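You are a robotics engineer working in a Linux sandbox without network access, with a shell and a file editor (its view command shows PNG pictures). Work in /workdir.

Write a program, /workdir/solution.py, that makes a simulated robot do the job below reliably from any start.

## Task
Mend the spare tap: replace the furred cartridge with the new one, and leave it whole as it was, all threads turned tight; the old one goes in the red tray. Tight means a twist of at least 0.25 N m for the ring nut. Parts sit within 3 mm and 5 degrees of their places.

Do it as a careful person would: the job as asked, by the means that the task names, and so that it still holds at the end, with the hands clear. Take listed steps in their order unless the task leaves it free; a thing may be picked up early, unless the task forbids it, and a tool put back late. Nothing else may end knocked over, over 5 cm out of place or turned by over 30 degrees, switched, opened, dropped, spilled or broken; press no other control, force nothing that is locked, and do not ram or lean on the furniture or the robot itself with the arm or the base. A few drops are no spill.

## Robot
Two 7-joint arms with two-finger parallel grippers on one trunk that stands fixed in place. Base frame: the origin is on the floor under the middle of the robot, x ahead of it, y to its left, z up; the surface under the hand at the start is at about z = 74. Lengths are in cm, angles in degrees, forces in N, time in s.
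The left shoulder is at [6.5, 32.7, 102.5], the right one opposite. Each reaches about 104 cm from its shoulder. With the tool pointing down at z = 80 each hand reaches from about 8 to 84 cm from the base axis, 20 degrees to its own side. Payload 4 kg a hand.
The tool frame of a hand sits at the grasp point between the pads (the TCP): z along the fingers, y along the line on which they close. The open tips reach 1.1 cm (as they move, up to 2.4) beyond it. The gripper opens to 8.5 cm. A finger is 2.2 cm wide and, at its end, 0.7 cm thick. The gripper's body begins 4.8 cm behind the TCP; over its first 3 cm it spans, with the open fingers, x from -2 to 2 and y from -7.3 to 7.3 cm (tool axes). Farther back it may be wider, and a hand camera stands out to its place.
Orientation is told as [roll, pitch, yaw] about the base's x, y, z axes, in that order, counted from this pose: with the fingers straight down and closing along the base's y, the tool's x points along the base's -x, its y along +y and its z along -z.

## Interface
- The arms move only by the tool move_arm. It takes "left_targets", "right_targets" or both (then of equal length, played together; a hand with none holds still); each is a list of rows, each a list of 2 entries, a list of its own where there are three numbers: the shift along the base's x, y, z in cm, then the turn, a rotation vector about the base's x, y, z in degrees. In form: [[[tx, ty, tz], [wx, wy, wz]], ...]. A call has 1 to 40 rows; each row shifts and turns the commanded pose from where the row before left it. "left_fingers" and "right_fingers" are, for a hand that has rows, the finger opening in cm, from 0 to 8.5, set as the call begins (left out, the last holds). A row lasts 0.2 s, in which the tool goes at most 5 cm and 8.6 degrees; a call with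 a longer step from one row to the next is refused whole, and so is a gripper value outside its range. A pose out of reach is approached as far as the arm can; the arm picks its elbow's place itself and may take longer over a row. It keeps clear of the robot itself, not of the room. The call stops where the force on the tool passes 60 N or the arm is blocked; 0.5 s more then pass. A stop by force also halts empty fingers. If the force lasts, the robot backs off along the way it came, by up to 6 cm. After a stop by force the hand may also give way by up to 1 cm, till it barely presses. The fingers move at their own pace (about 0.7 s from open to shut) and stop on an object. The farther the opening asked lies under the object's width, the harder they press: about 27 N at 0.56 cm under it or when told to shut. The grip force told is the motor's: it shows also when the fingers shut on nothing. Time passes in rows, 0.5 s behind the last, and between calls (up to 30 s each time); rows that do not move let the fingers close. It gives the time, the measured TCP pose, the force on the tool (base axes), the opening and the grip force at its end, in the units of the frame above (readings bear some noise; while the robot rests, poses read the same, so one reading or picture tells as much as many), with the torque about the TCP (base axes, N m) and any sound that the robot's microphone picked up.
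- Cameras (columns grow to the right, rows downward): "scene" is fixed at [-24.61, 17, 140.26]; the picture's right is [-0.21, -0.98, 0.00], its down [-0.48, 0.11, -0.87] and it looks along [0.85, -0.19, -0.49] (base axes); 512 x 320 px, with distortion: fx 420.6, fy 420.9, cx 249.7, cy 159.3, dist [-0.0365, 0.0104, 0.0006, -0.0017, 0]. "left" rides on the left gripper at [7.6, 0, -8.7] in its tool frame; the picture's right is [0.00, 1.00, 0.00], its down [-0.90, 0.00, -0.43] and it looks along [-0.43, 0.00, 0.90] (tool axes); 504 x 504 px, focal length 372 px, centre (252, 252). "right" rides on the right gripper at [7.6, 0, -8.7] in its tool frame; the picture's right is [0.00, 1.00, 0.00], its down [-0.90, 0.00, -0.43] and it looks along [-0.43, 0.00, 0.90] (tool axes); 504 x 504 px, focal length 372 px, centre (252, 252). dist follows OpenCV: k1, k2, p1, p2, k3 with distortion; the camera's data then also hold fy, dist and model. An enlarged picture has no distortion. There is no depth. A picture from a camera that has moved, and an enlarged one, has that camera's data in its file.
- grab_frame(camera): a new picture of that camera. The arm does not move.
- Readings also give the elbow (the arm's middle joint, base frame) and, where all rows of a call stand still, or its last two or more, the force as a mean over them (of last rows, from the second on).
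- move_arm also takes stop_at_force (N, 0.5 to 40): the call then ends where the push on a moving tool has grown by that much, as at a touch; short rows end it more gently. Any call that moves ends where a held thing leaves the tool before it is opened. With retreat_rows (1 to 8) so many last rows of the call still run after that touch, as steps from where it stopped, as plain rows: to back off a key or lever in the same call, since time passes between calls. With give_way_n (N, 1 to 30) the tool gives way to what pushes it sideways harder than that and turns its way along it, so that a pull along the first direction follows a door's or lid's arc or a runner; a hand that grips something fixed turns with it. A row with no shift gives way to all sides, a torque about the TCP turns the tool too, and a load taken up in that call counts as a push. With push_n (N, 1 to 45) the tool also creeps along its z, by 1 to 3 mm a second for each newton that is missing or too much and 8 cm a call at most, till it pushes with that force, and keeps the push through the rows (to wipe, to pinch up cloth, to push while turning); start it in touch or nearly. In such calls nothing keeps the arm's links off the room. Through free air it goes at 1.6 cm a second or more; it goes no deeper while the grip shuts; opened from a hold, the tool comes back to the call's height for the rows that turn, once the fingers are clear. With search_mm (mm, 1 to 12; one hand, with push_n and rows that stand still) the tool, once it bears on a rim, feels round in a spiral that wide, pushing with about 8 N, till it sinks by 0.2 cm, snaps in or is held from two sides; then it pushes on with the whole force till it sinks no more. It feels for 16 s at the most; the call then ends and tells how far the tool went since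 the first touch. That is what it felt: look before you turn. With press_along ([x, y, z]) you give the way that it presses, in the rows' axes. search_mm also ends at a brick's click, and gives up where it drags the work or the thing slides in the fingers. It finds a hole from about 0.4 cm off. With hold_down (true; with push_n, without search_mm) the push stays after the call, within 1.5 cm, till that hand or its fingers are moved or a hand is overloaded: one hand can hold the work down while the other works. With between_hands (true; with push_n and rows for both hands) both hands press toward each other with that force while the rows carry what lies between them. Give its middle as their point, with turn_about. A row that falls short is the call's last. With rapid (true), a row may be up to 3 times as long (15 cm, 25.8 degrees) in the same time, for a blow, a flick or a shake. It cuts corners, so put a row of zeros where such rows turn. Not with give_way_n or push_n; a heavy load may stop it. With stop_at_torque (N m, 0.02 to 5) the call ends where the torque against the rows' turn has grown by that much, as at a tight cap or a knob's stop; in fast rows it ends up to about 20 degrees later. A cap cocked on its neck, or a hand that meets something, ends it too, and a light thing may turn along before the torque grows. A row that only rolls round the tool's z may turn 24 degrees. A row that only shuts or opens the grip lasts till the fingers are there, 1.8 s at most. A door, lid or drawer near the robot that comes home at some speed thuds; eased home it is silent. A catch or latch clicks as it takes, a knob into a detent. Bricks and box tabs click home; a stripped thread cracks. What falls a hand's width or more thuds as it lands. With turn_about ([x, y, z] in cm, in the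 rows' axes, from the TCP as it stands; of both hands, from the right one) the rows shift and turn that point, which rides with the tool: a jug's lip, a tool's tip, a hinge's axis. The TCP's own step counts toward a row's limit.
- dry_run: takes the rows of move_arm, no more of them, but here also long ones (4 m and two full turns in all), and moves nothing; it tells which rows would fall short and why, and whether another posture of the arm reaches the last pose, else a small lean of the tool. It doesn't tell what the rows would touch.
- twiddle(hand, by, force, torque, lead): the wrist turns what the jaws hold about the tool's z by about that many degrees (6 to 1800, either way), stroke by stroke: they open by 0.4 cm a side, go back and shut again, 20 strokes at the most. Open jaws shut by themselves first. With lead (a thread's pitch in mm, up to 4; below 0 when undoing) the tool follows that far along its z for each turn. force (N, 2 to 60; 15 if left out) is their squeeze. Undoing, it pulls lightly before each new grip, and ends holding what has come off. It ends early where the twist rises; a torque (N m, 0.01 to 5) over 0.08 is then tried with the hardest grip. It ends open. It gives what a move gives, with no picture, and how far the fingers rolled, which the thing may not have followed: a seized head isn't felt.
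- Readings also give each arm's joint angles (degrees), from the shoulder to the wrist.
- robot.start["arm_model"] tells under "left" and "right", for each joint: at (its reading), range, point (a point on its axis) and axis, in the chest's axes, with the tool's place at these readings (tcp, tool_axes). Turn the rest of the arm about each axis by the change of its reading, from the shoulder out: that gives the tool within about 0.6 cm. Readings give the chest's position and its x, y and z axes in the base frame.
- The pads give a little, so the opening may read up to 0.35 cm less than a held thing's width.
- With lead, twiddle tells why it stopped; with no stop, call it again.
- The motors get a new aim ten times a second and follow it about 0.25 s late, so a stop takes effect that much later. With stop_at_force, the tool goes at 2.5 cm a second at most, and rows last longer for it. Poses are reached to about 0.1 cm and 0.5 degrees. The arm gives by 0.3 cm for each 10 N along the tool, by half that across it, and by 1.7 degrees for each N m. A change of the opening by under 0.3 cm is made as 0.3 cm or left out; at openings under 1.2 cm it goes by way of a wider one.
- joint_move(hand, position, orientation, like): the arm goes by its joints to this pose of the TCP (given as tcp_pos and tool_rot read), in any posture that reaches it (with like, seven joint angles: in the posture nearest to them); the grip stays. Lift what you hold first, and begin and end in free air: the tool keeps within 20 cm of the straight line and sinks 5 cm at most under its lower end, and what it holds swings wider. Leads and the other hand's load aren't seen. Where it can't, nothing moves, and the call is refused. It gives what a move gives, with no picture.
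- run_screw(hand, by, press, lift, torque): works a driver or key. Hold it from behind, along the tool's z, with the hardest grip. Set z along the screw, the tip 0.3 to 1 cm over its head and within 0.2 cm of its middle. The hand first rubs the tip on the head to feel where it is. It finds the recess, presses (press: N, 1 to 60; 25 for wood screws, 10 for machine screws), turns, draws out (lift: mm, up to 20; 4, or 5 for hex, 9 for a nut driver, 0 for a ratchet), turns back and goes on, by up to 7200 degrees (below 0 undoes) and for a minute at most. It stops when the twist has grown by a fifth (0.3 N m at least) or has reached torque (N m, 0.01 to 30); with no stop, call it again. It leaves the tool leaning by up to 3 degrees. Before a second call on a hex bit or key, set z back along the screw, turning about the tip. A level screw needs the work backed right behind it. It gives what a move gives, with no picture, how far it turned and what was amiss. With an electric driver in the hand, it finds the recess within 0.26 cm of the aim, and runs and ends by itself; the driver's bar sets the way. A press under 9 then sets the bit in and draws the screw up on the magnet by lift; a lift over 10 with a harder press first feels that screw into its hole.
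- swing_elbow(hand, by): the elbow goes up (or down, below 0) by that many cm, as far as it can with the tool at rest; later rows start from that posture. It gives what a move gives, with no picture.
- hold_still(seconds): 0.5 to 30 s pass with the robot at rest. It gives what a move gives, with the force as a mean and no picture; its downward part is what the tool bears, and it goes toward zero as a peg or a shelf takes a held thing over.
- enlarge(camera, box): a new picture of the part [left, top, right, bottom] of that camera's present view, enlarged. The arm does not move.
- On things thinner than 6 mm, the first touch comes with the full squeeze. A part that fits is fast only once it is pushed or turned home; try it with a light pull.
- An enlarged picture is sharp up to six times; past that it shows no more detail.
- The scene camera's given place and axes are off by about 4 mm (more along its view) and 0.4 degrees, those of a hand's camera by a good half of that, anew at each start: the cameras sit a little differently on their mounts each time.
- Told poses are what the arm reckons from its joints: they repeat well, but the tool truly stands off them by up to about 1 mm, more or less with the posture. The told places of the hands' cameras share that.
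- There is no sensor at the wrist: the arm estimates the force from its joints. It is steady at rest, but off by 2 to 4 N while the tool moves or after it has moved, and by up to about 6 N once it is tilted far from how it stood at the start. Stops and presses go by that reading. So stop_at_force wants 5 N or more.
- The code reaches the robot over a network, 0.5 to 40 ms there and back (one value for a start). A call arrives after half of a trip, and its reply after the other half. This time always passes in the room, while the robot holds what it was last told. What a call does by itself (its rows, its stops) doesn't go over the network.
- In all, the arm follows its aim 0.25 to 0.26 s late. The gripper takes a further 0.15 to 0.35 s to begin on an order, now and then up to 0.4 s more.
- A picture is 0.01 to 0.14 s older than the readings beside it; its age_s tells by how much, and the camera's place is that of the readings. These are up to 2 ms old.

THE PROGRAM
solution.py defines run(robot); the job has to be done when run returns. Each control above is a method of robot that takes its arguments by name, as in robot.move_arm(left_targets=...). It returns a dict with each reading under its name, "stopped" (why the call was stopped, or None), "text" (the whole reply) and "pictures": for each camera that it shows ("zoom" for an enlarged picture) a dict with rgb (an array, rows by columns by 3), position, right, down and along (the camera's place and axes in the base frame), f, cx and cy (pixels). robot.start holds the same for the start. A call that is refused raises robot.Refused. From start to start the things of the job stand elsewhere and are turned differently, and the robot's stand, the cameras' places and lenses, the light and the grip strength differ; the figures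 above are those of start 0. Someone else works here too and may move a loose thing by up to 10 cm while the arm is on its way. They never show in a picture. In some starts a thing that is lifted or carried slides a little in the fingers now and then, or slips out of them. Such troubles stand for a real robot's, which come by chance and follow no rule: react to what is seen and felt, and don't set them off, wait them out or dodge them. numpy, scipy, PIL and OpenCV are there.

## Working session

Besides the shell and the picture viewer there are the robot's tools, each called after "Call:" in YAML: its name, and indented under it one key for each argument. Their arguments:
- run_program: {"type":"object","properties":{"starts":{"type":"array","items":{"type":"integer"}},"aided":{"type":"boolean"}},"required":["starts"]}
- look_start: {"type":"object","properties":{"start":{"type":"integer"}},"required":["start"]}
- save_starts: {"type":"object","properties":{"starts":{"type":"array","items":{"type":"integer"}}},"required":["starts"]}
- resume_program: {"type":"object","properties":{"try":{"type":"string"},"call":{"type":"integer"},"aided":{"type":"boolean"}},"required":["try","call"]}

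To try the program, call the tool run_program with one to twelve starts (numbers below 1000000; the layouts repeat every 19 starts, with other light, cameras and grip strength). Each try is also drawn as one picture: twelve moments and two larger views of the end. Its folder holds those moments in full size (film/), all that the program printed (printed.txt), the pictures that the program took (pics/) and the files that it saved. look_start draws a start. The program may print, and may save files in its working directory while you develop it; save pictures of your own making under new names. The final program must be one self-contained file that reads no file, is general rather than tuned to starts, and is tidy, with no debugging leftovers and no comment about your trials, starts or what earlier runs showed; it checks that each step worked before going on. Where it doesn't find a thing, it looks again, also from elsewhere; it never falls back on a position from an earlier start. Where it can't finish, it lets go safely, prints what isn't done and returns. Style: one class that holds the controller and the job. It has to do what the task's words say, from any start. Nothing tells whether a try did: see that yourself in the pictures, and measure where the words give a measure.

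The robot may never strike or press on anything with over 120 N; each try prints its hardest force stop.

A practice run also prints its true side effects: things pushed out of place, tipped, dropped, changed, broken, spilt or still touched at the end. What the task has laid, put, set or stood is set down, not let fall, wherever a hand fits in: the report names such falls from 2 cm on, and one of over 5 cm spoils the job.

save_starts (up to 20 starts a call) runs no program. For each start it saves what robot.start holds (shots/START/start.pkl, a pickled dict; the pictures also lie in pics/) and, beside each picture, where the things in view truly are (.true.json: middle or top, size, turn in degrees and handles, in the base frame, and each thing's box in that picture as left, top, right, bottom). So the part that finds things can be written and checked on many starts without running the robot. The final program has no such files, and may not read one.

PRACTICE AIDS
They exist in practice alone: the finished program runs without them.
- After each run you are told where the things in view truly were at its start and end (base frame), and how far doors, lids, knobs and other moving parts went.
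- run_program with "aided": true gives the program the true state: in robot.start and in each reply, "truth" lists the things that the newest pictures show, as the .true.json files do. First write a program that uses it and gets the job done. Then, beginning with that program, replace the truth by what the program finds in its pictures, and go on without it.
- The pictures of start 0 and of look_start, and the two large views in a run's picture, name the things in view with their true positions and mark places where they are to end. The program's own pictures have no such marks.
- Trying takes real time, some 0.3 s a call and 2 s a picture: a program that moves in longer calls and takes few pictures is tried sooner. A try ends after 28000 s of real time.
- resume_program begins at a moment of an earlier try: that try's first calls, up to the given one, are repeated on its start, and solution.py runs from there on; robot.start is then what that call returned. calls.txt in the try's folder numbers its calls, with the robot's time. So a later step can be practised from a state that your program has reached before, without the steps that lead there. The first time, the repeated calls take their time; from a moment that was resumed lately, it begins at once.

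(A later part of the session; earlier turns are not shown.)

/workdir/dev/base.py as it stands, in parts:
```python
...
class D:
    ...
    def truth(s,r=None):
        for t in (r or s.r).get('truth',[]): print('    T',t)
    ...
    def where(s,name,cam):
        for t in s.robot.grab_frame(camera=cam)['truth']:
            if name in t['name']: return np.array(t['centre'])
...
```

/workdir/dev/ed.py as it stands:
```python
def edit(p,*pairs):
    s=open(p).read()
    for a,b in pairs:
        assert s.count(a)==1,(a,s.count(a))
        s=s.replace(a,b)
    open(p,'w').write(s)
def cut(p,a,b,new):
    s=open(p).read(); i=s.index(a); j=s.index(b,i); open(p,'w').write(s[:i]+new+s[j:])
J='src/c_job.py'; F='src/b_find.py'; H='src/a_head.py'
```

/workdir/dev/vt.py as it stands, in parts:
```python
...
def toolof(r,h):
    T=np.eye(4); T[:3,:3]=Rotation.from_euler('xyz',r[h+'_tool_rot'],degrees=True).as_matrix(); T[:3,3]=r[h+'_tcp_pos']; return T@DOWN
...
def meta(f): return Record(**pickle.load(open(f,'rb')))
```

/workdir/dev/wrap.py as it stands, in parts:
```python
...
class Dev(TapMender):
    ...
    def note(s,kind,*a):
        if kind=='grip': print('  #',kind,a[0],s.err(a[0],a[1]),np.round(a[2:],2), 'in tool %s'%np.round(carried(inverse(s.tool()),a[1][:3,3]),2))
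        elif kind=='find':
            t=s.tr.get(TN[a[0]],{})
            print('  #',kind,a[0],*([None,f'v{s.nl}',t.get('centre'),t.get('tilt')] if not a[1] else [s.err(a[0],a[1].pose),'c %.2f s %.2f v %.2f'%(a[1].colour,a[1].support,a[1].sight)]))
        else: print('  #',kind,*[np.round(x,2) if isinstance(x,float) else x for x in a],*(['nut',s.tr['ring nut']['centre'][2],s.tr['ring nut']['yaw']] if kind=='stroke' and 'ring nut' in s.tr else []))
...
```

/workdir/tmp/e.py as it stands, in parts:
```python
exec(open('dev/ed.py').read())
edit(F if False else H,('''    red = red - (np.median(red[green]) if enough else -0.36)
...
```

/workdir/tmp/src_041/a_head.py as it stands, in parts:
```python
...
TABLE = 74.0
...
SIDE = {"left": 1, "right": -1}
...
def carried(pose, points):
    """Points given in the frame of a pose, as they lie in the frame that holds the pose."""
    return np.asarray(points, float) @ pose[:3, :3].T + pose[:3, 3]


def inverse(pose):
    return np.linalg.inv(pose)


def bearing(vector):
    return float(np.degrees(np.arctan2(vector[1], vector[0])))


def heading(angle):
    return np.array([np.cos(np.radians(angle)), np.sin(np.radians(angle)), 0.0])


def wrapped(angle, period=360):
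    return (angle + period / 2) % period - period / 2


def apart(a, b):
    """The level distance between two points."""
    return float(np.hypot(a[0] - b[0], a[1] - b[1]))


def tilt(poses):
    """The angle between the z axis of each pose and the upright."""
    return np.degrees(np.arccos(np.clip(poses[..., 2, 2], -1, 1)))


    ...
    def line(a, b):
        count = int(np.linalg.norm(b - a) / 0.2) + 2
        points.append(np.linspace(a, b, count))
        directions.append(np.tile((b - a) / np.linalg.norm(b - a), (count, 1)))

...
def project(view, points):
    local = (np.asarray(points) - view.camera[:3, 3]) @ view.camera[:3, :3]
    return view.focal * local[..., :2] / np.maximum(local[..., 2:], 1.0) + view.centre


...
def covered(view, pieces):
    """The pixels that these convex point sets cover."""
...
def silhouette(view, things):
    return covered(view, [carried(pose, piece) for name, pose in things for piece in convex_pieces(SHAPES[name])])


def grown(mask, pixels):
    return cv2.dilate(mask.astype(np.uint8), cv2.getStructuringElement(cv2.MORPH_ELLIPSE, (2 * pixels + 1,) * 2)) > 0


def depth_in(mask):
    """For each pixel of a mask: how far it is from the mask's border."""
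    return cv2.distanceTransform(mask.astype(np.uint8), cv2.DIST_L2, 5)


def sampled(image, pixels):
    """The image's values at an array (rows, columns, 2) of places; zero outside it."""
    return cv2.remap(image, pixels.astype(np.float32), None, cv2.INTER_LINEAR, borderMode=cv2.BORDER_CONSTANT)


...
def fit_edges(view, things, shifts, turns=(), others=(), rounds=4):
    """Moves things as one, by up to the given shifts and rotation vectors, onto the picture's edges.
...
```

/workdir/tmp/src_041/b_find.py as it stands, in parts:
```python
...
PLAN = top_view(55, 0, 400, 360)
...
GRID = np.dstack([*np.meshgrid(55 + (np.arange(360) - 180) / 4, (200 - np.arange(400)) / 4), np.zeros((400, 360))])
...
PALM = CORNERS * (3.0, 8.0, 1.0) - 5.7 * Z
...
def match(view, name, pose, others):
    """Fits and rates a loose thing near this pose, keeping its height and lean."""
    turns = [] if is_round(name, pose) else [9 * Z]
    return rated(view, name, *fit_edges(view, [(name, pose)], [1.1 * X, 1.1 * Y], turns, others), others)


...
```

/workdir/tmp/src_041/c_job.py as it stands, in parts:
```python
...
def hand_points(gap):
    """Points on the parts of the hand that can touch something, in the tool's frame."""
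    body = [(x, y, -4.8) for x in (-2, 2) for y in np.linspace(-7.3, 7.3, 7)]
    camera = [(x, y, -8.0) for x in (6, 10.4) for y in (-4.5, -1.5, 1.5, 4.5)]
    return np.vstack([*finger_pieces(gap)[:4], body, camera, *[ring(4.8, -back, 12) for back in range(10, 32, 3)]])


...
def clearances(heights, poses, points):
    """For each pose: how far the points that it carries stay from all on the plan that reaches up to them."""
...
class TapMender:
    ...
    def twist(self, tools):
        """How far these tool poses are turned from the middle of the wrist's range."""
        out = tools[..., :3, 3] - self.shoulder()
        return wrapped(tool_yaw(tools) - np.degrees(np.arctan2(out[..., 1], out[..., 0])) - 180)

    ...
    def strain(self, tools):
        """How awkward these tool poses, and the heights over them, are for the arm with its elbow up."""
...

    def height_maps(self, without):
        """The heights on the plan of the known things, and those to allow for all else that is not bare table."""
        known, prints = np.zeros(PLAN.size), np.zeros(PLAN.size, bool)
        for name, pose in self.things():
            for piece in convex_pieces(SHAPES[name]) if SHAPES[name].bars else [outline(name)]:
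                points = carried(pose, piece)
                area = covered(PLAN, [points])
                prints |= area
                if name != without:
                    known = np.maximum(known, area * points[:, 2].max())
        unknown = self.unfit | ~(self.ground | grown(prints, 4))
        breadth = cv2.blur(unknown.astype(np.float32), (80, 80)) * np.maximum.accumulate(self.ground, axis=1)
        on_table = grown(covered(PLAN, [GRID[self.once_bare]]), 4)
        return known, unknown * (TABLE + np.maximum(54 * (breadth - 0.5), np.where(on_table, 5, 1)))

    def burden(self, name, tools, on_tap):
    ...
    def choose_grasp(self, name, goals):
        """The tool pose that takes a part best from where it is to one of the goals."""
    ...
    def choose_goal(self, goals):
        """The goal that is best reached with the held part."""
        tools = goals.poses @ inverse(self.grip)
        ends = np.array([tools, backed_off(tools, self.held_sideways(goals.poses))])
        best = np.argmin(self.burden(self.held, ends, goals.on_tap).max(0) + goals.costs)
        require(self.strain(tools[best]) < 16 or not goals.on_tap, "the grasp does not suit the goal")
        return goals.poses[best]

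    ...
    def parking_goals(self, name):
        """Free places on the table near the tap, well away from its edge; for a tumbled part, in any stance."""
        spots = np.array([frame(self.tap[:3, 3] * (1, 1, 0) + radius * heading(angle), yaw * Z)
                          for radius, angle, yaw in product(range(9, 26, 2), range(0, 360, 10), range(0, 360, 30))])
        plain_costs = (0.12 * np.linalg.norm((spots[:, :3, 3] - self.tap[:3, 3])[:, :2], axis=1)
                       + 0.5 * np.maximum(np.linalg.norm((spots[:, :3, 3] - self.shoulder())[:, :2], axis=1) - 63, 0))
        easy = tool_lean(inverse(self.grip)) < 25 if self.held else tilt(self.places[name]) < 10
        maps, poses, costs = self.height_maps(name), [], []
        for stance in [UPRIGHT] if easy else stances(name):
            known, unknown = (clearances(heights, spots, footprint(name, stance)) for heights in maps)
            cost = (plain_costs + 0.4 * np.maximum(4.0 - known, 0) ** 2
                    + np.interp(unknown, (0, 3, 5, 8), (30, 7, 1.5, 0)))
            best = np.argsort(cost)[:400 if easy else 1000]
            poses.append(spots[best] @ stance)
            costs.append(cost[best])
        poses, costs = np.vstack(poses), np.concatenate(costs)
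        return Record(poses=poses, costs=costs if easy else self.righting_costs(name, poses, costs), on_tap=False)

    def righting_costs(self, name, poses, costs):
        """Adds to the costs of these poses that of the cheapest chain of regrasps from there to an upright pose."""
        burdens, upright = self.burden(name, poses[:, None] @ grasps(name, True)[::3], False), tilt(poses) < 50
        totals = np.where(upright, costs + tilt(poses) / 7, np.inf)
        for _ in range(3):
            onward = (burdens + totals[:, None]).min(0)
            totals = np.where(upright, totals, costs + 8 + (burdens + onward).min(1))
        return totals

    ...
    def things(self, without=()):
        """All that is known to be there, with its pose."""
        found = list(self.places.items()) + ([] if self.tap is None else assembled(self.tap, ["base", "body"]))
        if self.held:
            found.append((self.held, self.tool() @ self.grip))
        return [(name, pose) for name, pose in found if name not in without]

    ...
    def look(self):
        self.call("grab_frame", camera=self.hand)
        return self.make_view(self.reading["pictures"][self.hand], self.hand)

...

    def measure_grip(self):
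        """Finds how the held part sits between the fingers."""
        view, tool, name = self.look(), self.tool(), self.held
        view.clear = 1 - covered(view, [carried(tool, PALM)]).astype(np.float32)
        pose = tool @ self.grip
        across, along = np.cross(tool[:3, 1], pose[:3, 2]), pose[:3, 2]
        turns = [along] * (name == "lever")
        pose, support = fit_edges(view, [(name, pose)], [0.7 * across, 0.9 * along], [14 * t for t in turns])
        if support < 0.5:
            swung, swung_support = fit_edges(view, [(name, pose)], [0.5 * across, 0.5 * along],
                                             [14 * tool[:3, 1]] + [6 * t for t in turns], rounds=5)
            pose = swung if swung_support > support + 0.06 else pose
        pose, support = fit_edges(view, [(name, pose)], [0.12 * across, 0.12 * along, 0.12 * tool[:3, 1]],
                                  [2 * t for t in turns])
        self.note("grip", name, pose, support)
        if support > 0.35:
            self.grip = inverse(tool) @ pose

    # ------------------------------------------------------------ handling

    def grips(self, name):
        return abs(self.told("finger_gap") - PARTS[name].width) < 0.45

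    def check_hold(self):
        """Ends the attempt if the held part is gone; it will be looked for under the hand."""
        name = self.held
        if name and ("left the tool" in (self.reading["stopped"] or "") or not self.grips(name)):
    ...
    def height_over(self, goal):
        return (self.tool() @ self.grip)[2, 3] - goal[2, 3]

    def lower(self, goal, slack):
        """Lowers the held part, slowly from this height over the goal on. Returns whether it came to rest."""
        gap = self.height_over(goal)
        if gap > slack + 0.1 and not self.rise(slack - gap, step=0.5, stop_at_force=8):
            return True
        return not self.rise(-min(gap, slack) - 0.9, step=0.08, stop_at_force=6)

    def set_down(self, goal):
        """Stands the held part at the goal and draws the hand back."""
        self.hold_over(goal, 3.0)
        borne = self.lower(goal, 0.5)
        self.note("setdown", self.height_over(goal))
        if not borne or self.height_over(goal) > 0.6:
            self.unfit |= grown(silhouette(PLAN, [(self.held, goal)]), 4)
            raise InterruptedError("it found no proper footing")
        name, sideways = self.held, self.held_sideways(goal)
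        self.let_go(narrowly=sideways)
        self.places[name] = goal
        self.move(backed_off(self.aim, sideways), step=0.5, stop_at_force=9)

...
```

```bash
cd /workdir && python3 - <<'E'
exec(open('dev/ed.py').read())
cut(J,'    def measure_grip(self):','    # ------------------------------------------------------------ handling','''    def measure_grip(self):
        """Finds how the held part sits in the fingers: as before, which is likeliest, or slid, or swung."""
        view, tool, name = self.look(), self.tool(), self.held
        view.clear = 1 - covered(view, [carried(tool, PALM)]).astype(np.float32)
        before, closing = tool @ self.grip, tool[:3, 1]
        across, along = np.cross(closing, before[:3, 2]), before[:3, 2]
        spins = [along] * (name == "lever")
        slid, _ = fit_edges(view, [(name, before)], [0.7 * across, 0.9 * along], [14 * spin for spin in spins])
        swung, _ = fit_edges(view, [(name, before)], [0.5 * across, 0.5 * along],
                             [14 * closing] + [6 * spin for spin in spins], rounds=5)
        fits = [fit_edges(view, [(name, pose)], 0.12 * np.array([across, along, closing]), [2 * spin for spin in spins])
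                for pose in (before, slid, swung)]
        pose, support = fits[np.argmax(np.array([support for _, support in fits]) + (0.05, 0.0, -0.02))]
        self.note("grip", name, pose, support)
        if support > 0.35:
            self.grip = inverse(tool) @ pose

''')
edit(J,('-min(gap, slack) - 0.9','-min(gap, slack) - 1.4'),('self.height_over(goal) > 0.6','self.height_over(goal) > 1.1'))
E
cat > tmp/slips2.py <<'E'
exec(open('/workdir/dev/vt.py').read())
import re,os
for d in sorted(glob.glob('runs/*')):
    p=d+'/log.txt'
    if not os.path.exists(p): continue
    L=open(p).read().split('\n'); lastv=None
    for i,l in enumerate(L):
        m=re.match(r'\s+v(\d+) ',l)
        if m: lastv=int(m[1])
        if re.match(r'\s*\d+\s+([\d.]+) close_on',l): iclose=i; vclose=lastv
        if l.startswith('The lever: it slipped'):
            j=i-2
            while not re.match(r'\s*\d+\s+[\d.]+ ',L[j]): j-=1
            def pose(l):
                mm=re.match(r'\s*\d+\s+([\d.]+) (\S+)\s+\w \[([^\]]*)\] \[([^\]]*)\]',l); return toolof({'x_tcp_pos':eval(mm[3]),'x_tool_rot':eval(mm[4])},'x')
            T=pose(L[j]); T0=pose(L[iclose]); real='left the tool' in L[j]
            try: P0=meta(f'{d}/v{vclose:02d}.pkl').places['lever']; t=meta(f'{d}/v{lastv+1:02d}.pkl').truth.get('tap lever')
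            except Exception as e: continue
            P=T@inverse(T0)@P0
            rest=None
            for k in range(i,min(i+40,len(L))):
                if '# find lever' in L[k]:
                    a=re.search(r'None v\d+ \[([^\]]*)\]',L[k]); b=re.search(r' at \[([^\]]*)\] tilt (\d+)',L[k])
                    if b: rest=np.array([float(x) for x in b[1].split()]); break
                    if a: rest=np.array(eval(a[1]))
            if rest is None: continue
            e=rest-P[:3,3]; h=heading(bearing(P[:,0]))
            print(d[5:].ljust(12),'real' if real else '    ','h %.1f tilt %3.0f'%(P[2,3]-74,tilt(P)),'along handle %6.1f across %6.1f'%(e@h,e@np.cross(Z,h)),'z %.0f'%(rest[2]-74),'handle.toolx %.0f'%(P[:3,0]@T[:3,0]),'tapdist %.0f'%apart(P[:3,3],meta(f'{d}/v{vclose:02d}.pkl').tap[:3,3]), re.search(r'g ([\d.]+)',L[j])[1])
E
python3 tmp/slips2.py; python3 - <<'E'
import cv2,numpy as np
ims=[cv2.resize(cv2.imread(f'/workdir/runs/042_start110/pics/{n}_right.png'),(420,420)) for n in (317,322,331)]
cv2.imwrite('/workdir/tmp/a.png',np.hstack(ims))
E
```

```text
025_start2        h 13.9 tilt  11 along handle   -4.0 across  -58.8 z -72 handle.toolx -1 tapdist 14 8.47
025_start4        h 16.9 tilt  32 along handle   -1.6 across   36.8 z 2 handle.toolx 1 tapdist 8 8.53
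025_start5        h 16.9 tilt  23 along handle   -0.2 across    0.9 z 0 handle.toolx -1 tapdist 4 8.51
026_start2        h 4.7 tilt  34 along handle    1.3 across    6.8 z 3 handle.toolx -1 tapdist 14 8.47
026_start4        h 3.9 tilt  43 along handle    0.6 across   -0.3 z 0 handle.toolx 1 tapdist 11 8.53
027_start4        h 4.3 tilt  63 along handle    0.1 across    0.7 z 0 handle.toolx 1 tapdist 15 8.48
027_start4        h 5.6 tilt  42 along handle    1.2 across   -2.4 z 2 handle.toolx -1 tapdist 14 8.53
027_start6        h 4.0 tilt  45 along handle   -0.2 across   -0.2 z 0 handle.toolx -1 tapdist 15 8.51
027_start6        h 15.4 tilt   7 along handle   -8.1 across    2.7 z 0 handle.toolx -1 tapdist 8 8.51
027_start9        h 4.8 tilt  48 along handle    1.9 across   -1.5 z 0 handle.toolx -1 tapdist 12 8.51
027_start9        h 4.0 tilt  48 along handle    8.1 across   -6.4 z 3 handle.toolx -1 tapdist 17 8.51
030_start51  real h 16.5 tilt   0 along handle  -10.2 across    2.5 z 0 handle.toolx -1 tapdist 14 2.89
030_start51  real h 9.7 tilt   0 along handle    0.1 across    7.0 z 3 handle.toolx -1 tapdist 14 3.08
030_start51  real h 17.9 tilt 160 along handle    0.3 across   -6.4 z 0 handle.toolx -0 tapdist 16 3.08
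032_start49  real h 16.4 tilt   0 along handle   11.9 across   11.8 z 3 handle.toolx -1 tapdist 0 2.8
035_start51  real h 16.4 tilt   0 along handle   -4.9 across   -3.5 z 3 handle.toolx -1 tapdist 8 1.82
035_start51  real h 16.6 tilt  90 along handle    2.1 across    3.9 z 3 handle.toolx 0 tapdist 15 1.25
035_start55  real h 12.2 tilt   0 along handle    3.1 across    7.9 z 3 handle.toolx -1 tapdist 15 2.37
035_start55  real h 18.3 tilt  90 along handle   12.3 across    2.7 z 3 handle.toolx 0 tapdist 11 3.04
035_start55  real h 13.4 tilt  90 along handle    1.6 across    0.0 z 2 handle.toolx 0 tapdist 13 3.07
035_start58  real h 16.6 tilt   0 along handle  -14.6 across    1.4 z 2 handle.toolx -1 tapdist 12 3.15
035_start62  real h 16.6 tilt   0 along handle    2.1 across    8.0 z 3 handle.toolx -1 tapdist 0 1.04
037_start45  real h 17.7 tilt 124 along handle    4.3 across    3.2 z 3 handle.toolx 0 tapdist 11 0.83
038_start45  real h 11.6 tilt  33 along handle   -7.0 across   -6.9 z 2 handle.toolx -0 tapdist 17 3.07
039_start47  real h 18.0 tilt 173 along handle    7.4 across   -2.1 z 0 handle.toolx 0 tapdist 15 3.08
040_start64  real h 2.9 tilt   0 along handle    1.8 across   -0.2 z 0 handle.toolx -1 tapdist 15 3.11
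040_start74  real h 16.3 tilt   0 along handle  -84.4 across   25.8 z -72 handle.toolx -1 tapdist 9 2.72
043_start101 real h 12.0 tilt   0 along handle    0.9 across    1.0 z 0 handle.toolx 1 tapdist 11 0.0
```

View /workdir/tmp/a.png

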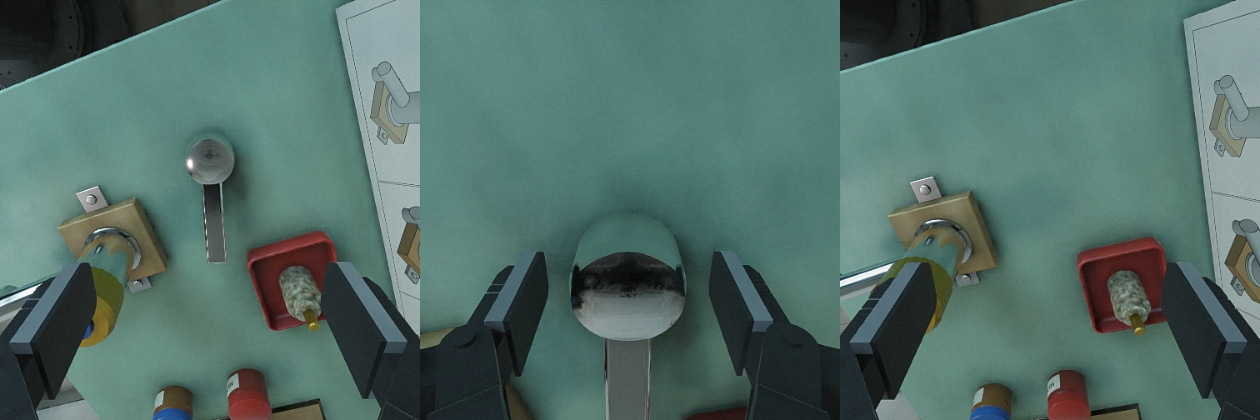

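```bash
cd /workdir && cat tmp/t10.py | head -40; python3 - <<'E'
exec(open('dev/ed.py').read())
edit(J,
('''        on_table = grown(covered(PLAN, [GRID[self.once_bare]]), 4)
        return known, unknown * (TABLE + np.maximum(54 * (breadth - 0.5), np.where(on_table, 5, 1)))
''','''        least = np.where(grown(self.table_top(), 4), 5, 1)
        return known, unknown * (TABLE + np.maximum(54 * (breadth - 0.5), least))
'''),
('''    def height_maps(self, without):
''','''    def table_top(self):
        """The area on the plan that the table is seen to span."""
        return covered(PLAN, [GRID[self.once_bare]])

    def height_maps(self, without):
'''),
('''        maps, poses, costs = self.height_maps(name), [], []
''','''        if easy and name == "lever":
            plain_costs += self.brink_costs(spots)
        maps, poses, costs = self.height_maps(name), [], []
'''),
('''    def righting_costs(self, name, poses, costs):
''','''    def brink_costs(self, poses):
        """The cost of too little table behind the lever: if it falls, it lands on its handle and springs back."""
        landings = poses[:, None, :3, 3] - np.array([[8], [14], [20]]) * poses[:, None, :3, 0]
        inland = sampled(depth_in(self.table_top()), project(PLAN, landings)) / 4
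        return 0.3 * np.maximum(9 - inland, 0).sum(1)

    def righting_costs(self, name, poses, costs):
'''))
E
```

```text
"""offline righting planner test"""
import sys,pickle,glob,time,os
src=sys.argv[1]; name=sys.argv[2]; N=int(sys.argv[3]); verbose=len(sys.argv)>4
exec(''.join(open(f'/workdir/{src}/{f}.py').read() for f in('a_head','b_find','c_job')))
np.set_printoptions(suppress=True,precision=1,linewidth=200)
runs=sorted(glob.glob('/workdir/runs/03[345]_start*'))
rng=np.random.default_rng(1); stats=[]
for n in range(int(os.environ.get("K",0)),N,2):
    rng=np.random.default_rng(n); run=runs[(n*7)%len(runs)]; d=pickle.load(open(run+'/v07.pkl','rb'))
    s=TapMender.__new__(TapMender); s.hand=d['hand']; s.tap=d['tap']; s.places=dict(d['places']); s.held=None; s.grip=None; s.setbacks=[]
    s.ground=np.unpackbits(d['ground']).reshape(PLAN.size)>0; s.once_bare=s.ground.copy(); s.unfit=np.zeros(PLAN.size,bool); s.reading=d['r']; s.aims={h:s.tool(h) for h in SIDE}
    s.places.pop('lever',None); s.places.pop(name,None)
    known,unknown=s.height_maps(name)
    while True:
        rest=RESTS[name][rng.integers(1,len(RESTS[name]))] if rng.random()<0.2 else RESTS[name][1]
        p=frame(s.tap[:3,3]*(1,1,0)+rng.uniform(5,20)*heading(rng.uniform(0,360)),rng.uniform(0,360)*Z)@rest
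        fp=footprint(name,p)
        if min(clearances(known,np.eye(4)[None],fp)[0],clearances(unknown,np.eye(4)[None],fp)[0])>0.3: break
    s.places[name]=p; out=f'{os.path.basename(run)} {s.hand[0]} {p[:2,3]} tilt {tilt(p):.0f}:'; t=time.time(); worst=[0,0,9,9]
    for step in range(6):
        s.attempt=step+int(os.environ.get('A',1)); g=s.choose_grasp(name,s.parking_goals(name)); pts=hand_points(PARTS[name].opening); maps=s.height_maps(name)
        s.held=name; s.grip=inverse(g)@s.places.pop(name); s.aims[s.hand]=g
        try: goal=s.choose_goal(s.parking_goals(name))
        except InterruptedError: out+=' NOSUIT'; step=9; break
        T=goal@inverse(s.grip); s.held=None; s.aims[s.hand]=T
        for q in (g,T):
            c=[clearances(m,q[None],pts)[0] for m in maps]; st=s.strain(q)
            out+=f' [{np.sign(-q[2,0]*-1)*tool_lean(q):.0f} s{st:.0f} k{c[0]:.1f} u{c[1]:.1f} tw{s.twist(q):.0f}]'
            worst=[max(worst[0],tool_lean(q)),max(worst[1],st),min(worst[2],c[0]),min(worst[3],c[1])]
        out+=f' ->{tilt(goal):.0f}'
        s.places[name]=goal
        if tilt(goal)<50: break
    stats.append([step+1,*worst,time.time()-t])
    if verbose or step>2 or worst[2]<0.5 or worst[1]>13: print(out,flush=True)
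a=np.array(stats); print('steps',np.bincount(a[:,0].astype(int)),'lean',np.percentile(a[:,1],[50,90,100]),'strain',np.percentile(a[:,2],[50,90,100]),'known',np.percentile(a[:,3],[0,10,50]),'unk',np.percentile(a[:,4],[0,10,50]),'t',a[:,5].mean())
```

```bash
cd /workdir && cat > tmp/t17.py <<'E'
"""first lever parking: before / after"""
import sys,pickle,glob,time,os
def load(src):
    g={}; exec(''.join(open(f'/workdir/{src}/{f}.py').read() for f in('a_head','b_find','c_job')),g); return g
A,B=load('tmp/src_041'),load('src'); globals().update({k:v for k,v in B.items() if not k.startswith('__')})
runs=sorted(glob.glob('/workdir/runs/04[01]_start*'))[:19]; ims=[]
for run in runs:
    d=pickle.load(open(run+'/v06.pkl','rb')); ob=np.zeros(PLAN.size,bool); full=ob.copy()
    for f in sorted(glob.glob(run+'/v*.pkl')):
        g=np.unpackbits(pickle.load(open(f,'rb'))['ground']).reshape(PLAN.size)>0; full|=g
        if f<=run+'/v06.pkl': ob|=g
    im=np.zeros((*PLAN.size,3),np.uint8); im[full]=(50,80,50); im[ob]=(90,150,90); out=os.path.basename(run)+' '+d['hand'][0]
    for G,col in((A,(80,80,255)),(B,(255,255,255))):
        s=G['TapMender'].__new__(G['TapMender']); s.hand=d['hand']; s.tap=d['tap']; s.places=dict(d['places']); s.held=None; s.grip=None; s.setbacks=[]
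        s.ground=np.unpackbits(d['ground']).reshape(PLAN.size)>0; s.once_bare=ob; s.unfit=np.zeros(PLAN.size,bool); s.reading=d['r']; s.aims={h:s.tool(h) for h in SIDE}
        if G is A:
            for n,p in s.things(): im[silhouette(PLAN,[(n,p)])]=(200,120,40)
        g=s.choose_grasp('lever',s.parking_goals('lever')); s.held='lever'; s.grip=inverse(g)@s.places.pop('lever'); s.aims[s.hand]=g
        goal=s.choose_goal(s.parking_goals('lever')); T=goal@inverse(s.grip)
        im[silhouette(PLAN,[('lever',goal)])]=col
        a,b=project(PLAN,[goal[:3,3],carried(goal,(-15,0,0))]).round().astype(int); cv2.line(im,tuple(a.tolist()),tuple(b.tolist()),col,1)
        s.held=None; k,u=(clearances(m,T[None],hand_points(6.4))[0] for m in s.height_maps('lever'))
        out+=' | dyaw %4.0f tw %4.0f->%4.0f st %.1f k %.1f u %.1f'%(wrapped(bearing(goal[:,0])-bearing(s.tap[:,0])),s.twist(g),s.twist(T),s.strain(T),k,u)
    print(out)
    c=project(PLAN,d['tap'][:3,3]).astype(int); ims.append(cv2.getRectSubPix(im,(280,280),(float(c[0]+20),float(c[1]))))
while len(ims)%5: ims.append(ims[0]*0)
cv2.imwrite('/workdir/tmp/a.png',np.vstack([np.hstack(ims[i:i+5]) for i in range(0,len(ims),5)]))
E
python3 tmp/t17.py
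```

```text
040_start64 r | dyaw   45 tw   10->  57 st 0.0 k 3.2 u 3.6 | dyaw   45 tw   10->  61 st 0.0 k 2.8 u 4.9
040_start65 l | dyaw  -45 tw   86->  24 st 0.0 k 3.0 u 6.1 | dyaw -165 tw  -94->  86 st 0.0 k 4.2 u 7.7
040_start66 r | dyaw   60 tw   54-> 111 st 0.7 k 4.5 u 2.3 | dyaw   60 tw   54-> 111 st 0.7 k 4.5 u 2.3
040_start67 r | dyaw   59 tw   54-> 100 st 0.2 k 4.6 u 5.7 | dyaw  -61 tw   54-> -17 st 0.0 k 2.7 u 6.0
040_start68 r | dyaw  -15 tw   11-> -13 st 0.0 k 2.6 u 4.9 | dyaw  -15 tw   11-> -13 st 0.0 k 2.6 u 4.9
040_start69 l | dyaw   75 tw -100-> -40 st 0.0 k 2.6 u 5.2 | dyaw  -15 tw   80->  48 st 0.0 k 4.9 u 2.7
040_start70 r | dyaw  -45 tw   10-> -38 st 0.0 k 3.2 u 5.1 | dyaw  -15 tw   10-> -13 st 0.0 k 2.6 u 4.7
040_start71 l | dyaw   -0 tw  -47-> -58 st 0.0 k 2.9 u 2.4 | dyaw   -0 tw  -47-> -58 st 0.0 k 2.9 u 2.4
040_start72 r | dyaw  -15 tw   11-> -12 st 0.0 k 5.3 u 5.6 | dyaw  -15 tw   11-> -12 st 0.0 k 5.3 u 5.6
040_start73 r | dyaw  -15 tw    4-> -18 st 0.0 k 2.6 u 4.9 | dyaw  -15 tw    4-> -18 st 0.0 k 2.6 u 4.9
040_start74 r | dyaw  104 tw    9-> 104 st 0.3 k 2.6 u 1.3 | dyaw  -76 tw    9-> -53 st 0.0 k 4.2 u 2.8
040_start75 r | dyaw  -15 tw    4-> -18 st 0.0 k 2.4 u 4.9 | dyaw  -15 tw    4-> -18 st 0.0 k 2.4 u 4.9
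041_start76 l | dyaw  -75 tw   81->  13 st 0.0 k 7.2 u 3.7 | dyaw   15 tw   81->  92 st 0.0 k 2.9 u 2.4
041_start77 l | dyaw -165 tw -102->  82 st 0.0 k 3.7 u 6.0 | dyaw -165 tw -102->  82 st 0.0 k 3.7 u 6.0
041_start78 l | dyaw   14 tw   82->  78 st 0.0 k 5.1 u 3.2 | dyaw -166 tw  -98->  81 st 0.0 k 2.4 u 2.6
041_start79 l | dyaw  -75 tw   81->  -7 st 0.0 k 2.8 u 6.9 | dyaw -105 tw   81-> -37 st 0.0 k 2.8 u 5.2
041_start80 l | dyaw   90 tw  -47->  33 st 0.7 k 2.9 u 6.0 | dyaw  -60 tw  -47->-120 st 1.5 k 2.4 u 6.2
041_start81 l | dyaw  -45 tw   86->  24 st 0.0 k 3.3 u 2.3 | dyaw  -75 tw   86->  -4 st 0.0 k 3.0 u 6.2
041_start82 r | dyaw  -75 tw   15-> -43 st 0.0 k 3.2 u 3.7 | dyaw  -15 tw   15-> -11 st 0.0 k 2.4 u 2.1
```

View /workdir/tmp/a.png

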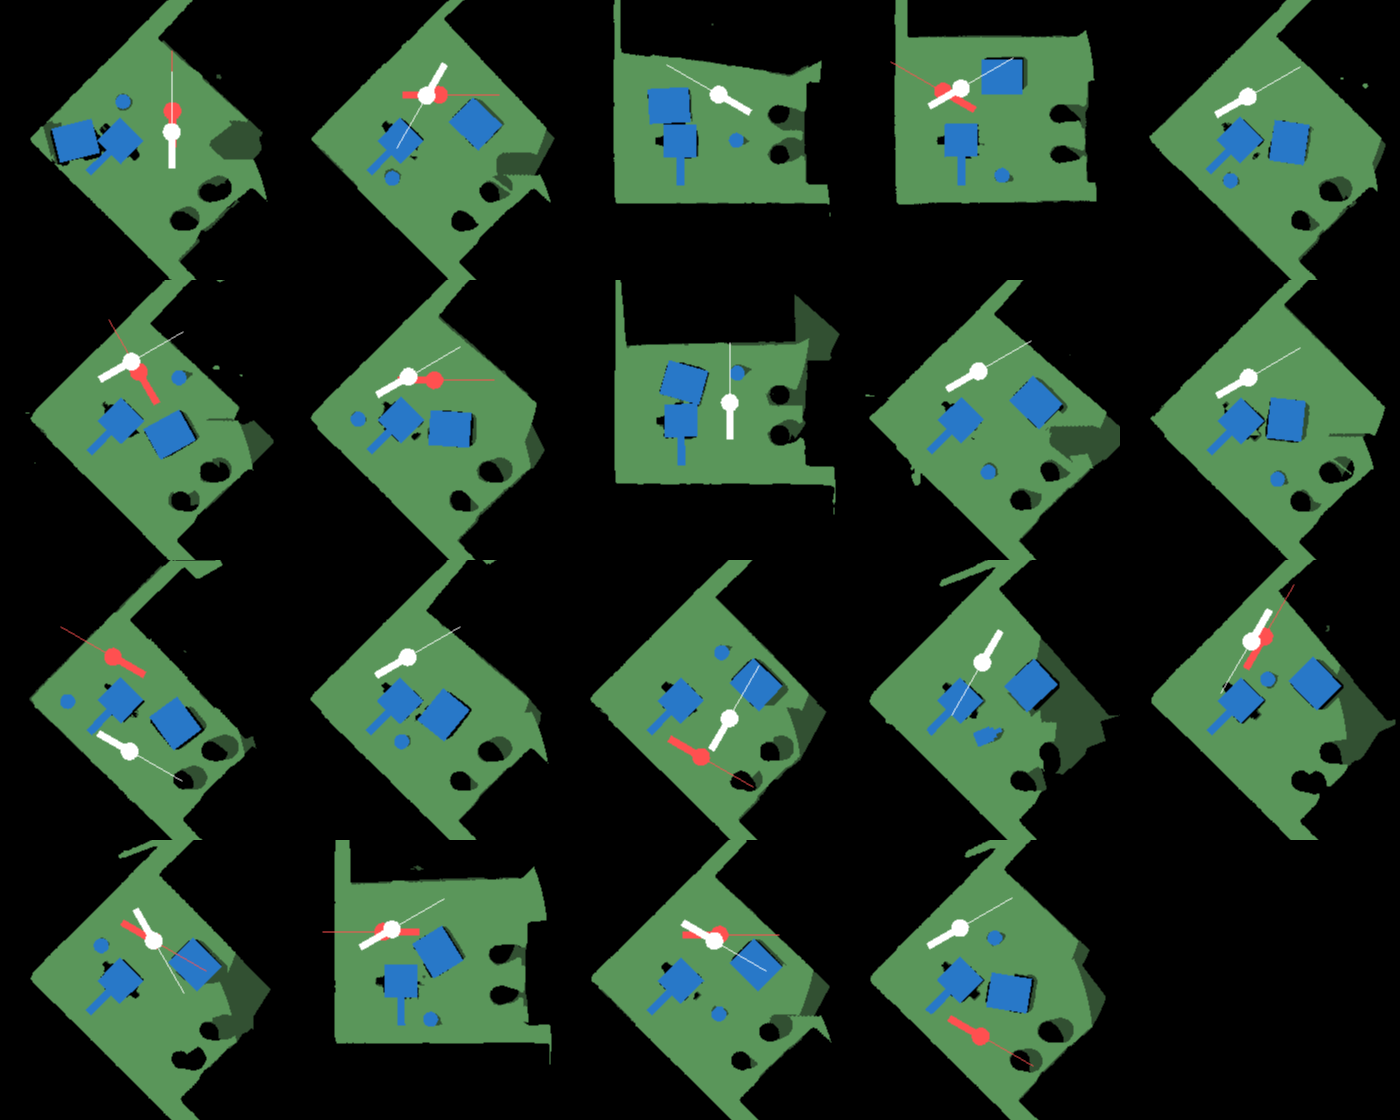

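```bash
cd /workdir && python3 - <<'E'
exec(open('dev/ed.py').read())
cut(J,'    def brink_costs','    def righting_costs','''    def brink_costs(self, poses):
        """The cost of too little table behind the lever, in these poses and on the turn to them.

        A falling lever lands on its handle and springs backward.
        """
        handles = poses[:, :3, 0]
        landings = poses[:, None, :3, 3] - np.array([[8], [14], [20]]) * handles[:, None]
        inland = sampled(depth_in(self.table_top()), project(PLAN, landings)) / 4
        return 0.3 * np.maximum(11 - inland, 0).sum(1) + 8 * np.maximum(0.2 - handles @ self.tap[:3, 0], 0)

''')
E
python3 tmp/t17.py
```

```text
040_start64 r | dyaw   45 tw   10->  57 st 0.0 k 3.2 u 3.6 | dyaw   45 tw   10->  61 st 0.0 k 2.8 u 4.9
040_start65 l | dyaw  -45 tw   86->  24 st 0.0 k 3.0 u 6.1 | dyaw  -75 tw   86->  -4 st 0.0 k 2.9 u 8.3
040_start66 r | dyaw   60 tw   54-> 111 st 0.7 k 4.5 u 2.3 | dyaw   60 tw   54-> 111 st 0.7 k 4.5 u 2.3
040_start67 r | dyaw   59 tw   54-> 100 st 0.2 k 4.6 u 5.7 | dyaw  -61 tw   54-> -18 st 0.0 k 3.0 u 7.4
040_start68 r | dyaw  -15 tw   11-> -13 st 0.0 k 2.6 u 4.9 | dyaw  -15 tw   11-> -13 st 0.0 k 2.6 u 4.9
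040_start69 l | dyaw   75 tw -100-> -40 st 0.0 k 2.6 u 5.2 | dyaw  -15 tw   80->  48 st 0.0 k 4.9 u 2.7
040_start70 r | dyaw  -45 tw   10-> -38 st 0.0 k 3.2 u 5.1 | dyaw  -15 tw   10-> -13 st 0.0 k 2.6 u 4.7
040_start71 l | dyaw   -0 tw  -47-> -58 st 0.0 k 2.9 u 2.4 | dyaw   -0 tw  -47-> -58 st 0.0 k 2.9 u 2.4
040_start72 r | dyaw  -15 tw   11-> -12 st 0.0 k 5.3 u 5.6 | dyaw  -15 tw   11-> -12 st 0.0 k 5.3 u 5.6
040_start73 r | dyaw  -15 tw    4-> -18 st 0.0 k 2.6 u 4.9 | dyaw  -15 tw    4-> -18 st 0.0 k 2.6 u 4.9
040_start74 r | dyaw  104 tw    9-> 104 st 0.3 k 2.6 u 1.3 | dyaw  -76 tw    9-> -53 st 0.0 k 4.2 u 2.8
040_start75 r | dyaw  -15 tw    4-> -18 st 0.0 k 2.4 u 4.9 | dyaw  -15 tw    4-> -18 st 0.0 k 2.4 u 4.9
041_start76 l | dyaw  -75 tw   81->  13 st 0.0 k 7.2 u 3.7 | dyaw   15 tw   81->  92 st 0.0 k 2.9 u 2.4
041_start77 l | dyaw -165 tw -102->  82 st 0.0 k 3.7 u 6.0 | dyaw   45 tw   78-> 111 st 0.7 k 3.0 u 2.9
041_start78 l | dyaw   14 tw   82->  78 st 0.0 k 5.1 u 3.2 | dyaw   74 tw  -98-> -16 st 0.0 k 6.5 u 2.6
041_start79 l | dyaw  -75 tw   81->  -7 st 0.0 k 2.8 u 6.9 | dyaw   15 tw   81->  81 st 0.0 k 4.7 u 3.2
041_start80 l | dyaw   90 tw  -47->  33 st 0.7 k 2.9 u 6.0 | dyaw  -60 tw  -47->-120 st 1.5 k 2.4 u 6.2
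041_start81 l | dyaw  -45 tw   86->  24 st 0.0 k 3.3 u 2.3 | dyaw  -75 tw   86->  -4 st 0.0 k 3.0 u 6.2
041_start82 r | dyaw  -75 tw   15-> -43 st 0.0 k 3.2 u 3.7 | dyaw  -15 tw   15-> -11 st 0.0 k 2.4 u 2.1
```

View /workdir/tmp/a.png

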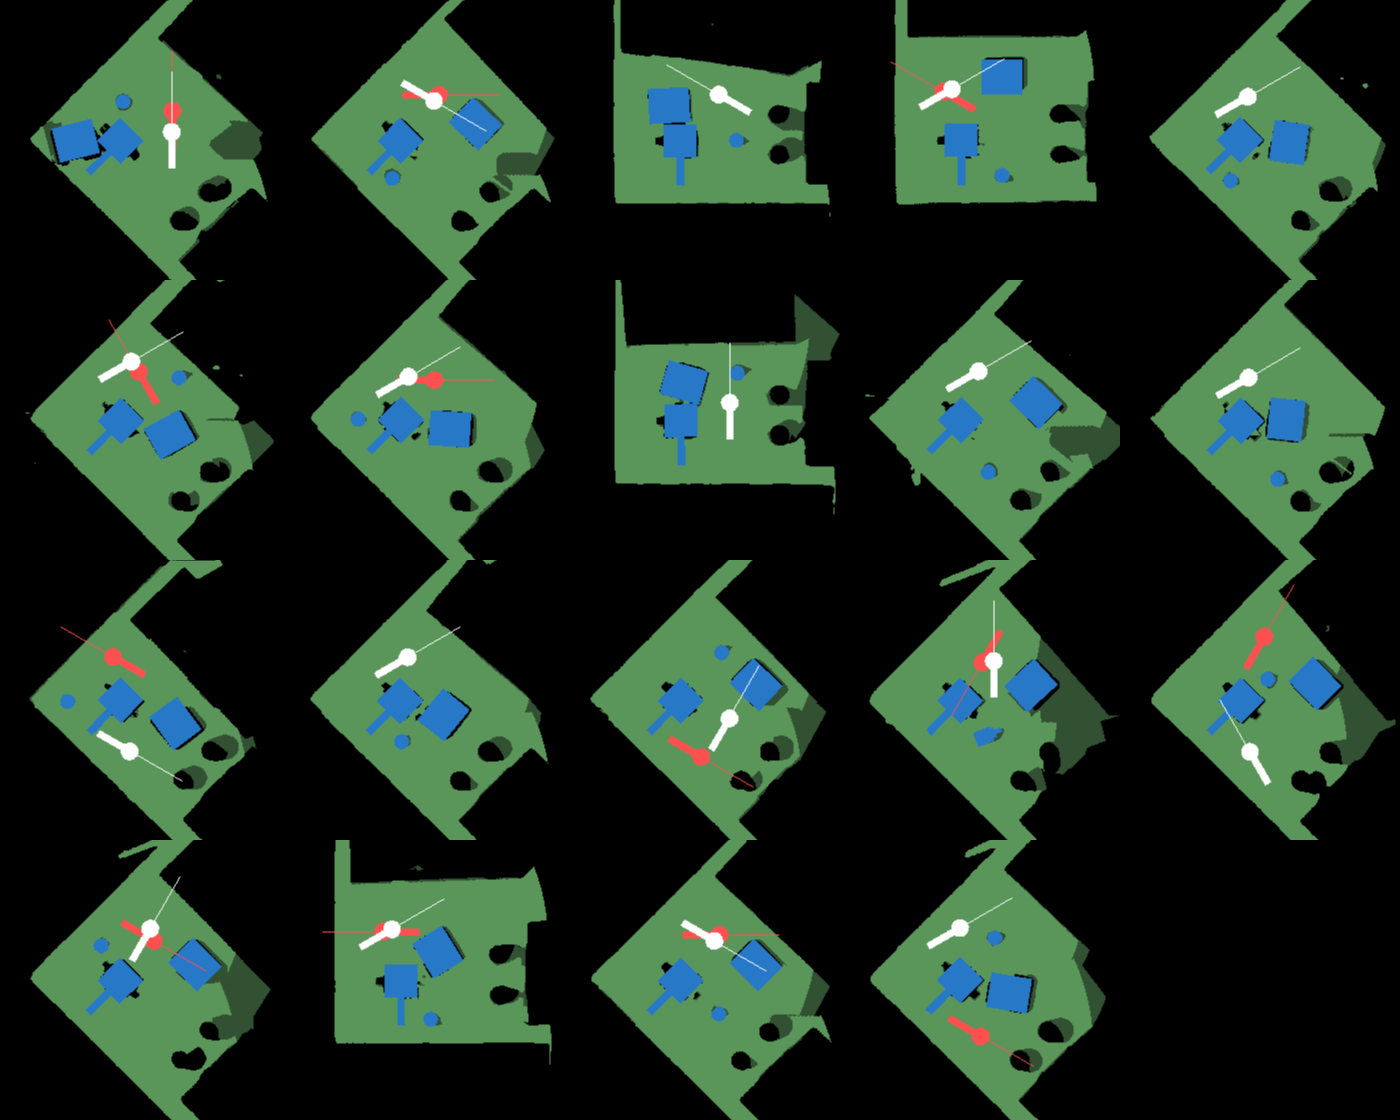

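```bash
cd /workdir && python3 - <<'E'
exec(open('dev/ed.py').read())
edit(J,('''        """The area on the plan that the table is seen to span."""
        return covered(PLAN, [GRID[self.once_bare]])
''','''        """The area on the plan that the largest patch of bare table spans."""
        _, patches = cv2.connectedComponents(self.once_bare.astype(np.uint8))
        return covered(PLAN, [GRID[patches == np.bincount(patches[self.once_bare]).argmax()]])
'''))
E
python3 tmp/t17.py | cut -c1-14,60-
```

```text
040_start64 r | dyaw   45 tw   10->  61 st 0.0 k 2.8 u 4.9
040_start65 l | dyaw  -75 tw   86->  -4 st 0.0 k 2.9 u 8.3
040_start66 r | dyaw   60 tw   54-> 111 st 0.7 k 4.5 u 2.3
040_start67 r | dyaw  -61 tw   54-> -18 st 0.0 k 3.0 u 7.4
040_start68 r | dyaw  -15 tw   11-> -13 st 0.0 k 2.6 u 4.9
040_start69 l | dyaw  -15 tw   80->  48 st 0.0 k 4.9 u 2.7
040_start70 r | dyaw  -15 tw   10-> -13 st 0.0 k 2.6 u 4.7
040_start71 l | dyaw   -0 tw  -47-> -58 st 0.0 k 2.9 u 2.4
040_start72 r | dyaw  -15 tw   11-> -12 st 0.0 k 5.3 u 5.6
040_start73 r | dyaw  -15 tw    4-> -18 st 0.0 k 2.6 u 4.9
040_start74 r | dyaw  -76 tw    9-> -53 st 0.0 k 4.2 u 2.8
040_start75 r | dyaw  -15 tw    4-> -18 st 0.0 k 2.4 u 4.9
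041_start76 l | dyaw   45 tw  -99-> -58 st 0.0 k 2.7 u 2.0
041_start77 l | dyaw   45 tw   78-> 111 st 0.7 k 3.0 u 2.9
041_start78 l | dyaw   74 tw  -98-> -16 st 0.0 k 6.5 u 2.6
041_start79 l | dyaw   15 tw   81->  81 st 0.0 k 4.7 u 3.2
041_start80 l | dyaw  -60 tw  -47->-120 st 1.5 k 2.4 u 6.2
041_start81 l | dyaw  -75 tw   86->  -4 st 0.0 k 3.0 u 6.2
041_start82 r | dyaw  -15 tw   15-> -11 st 0.0 k 2.4 u 2.1
```

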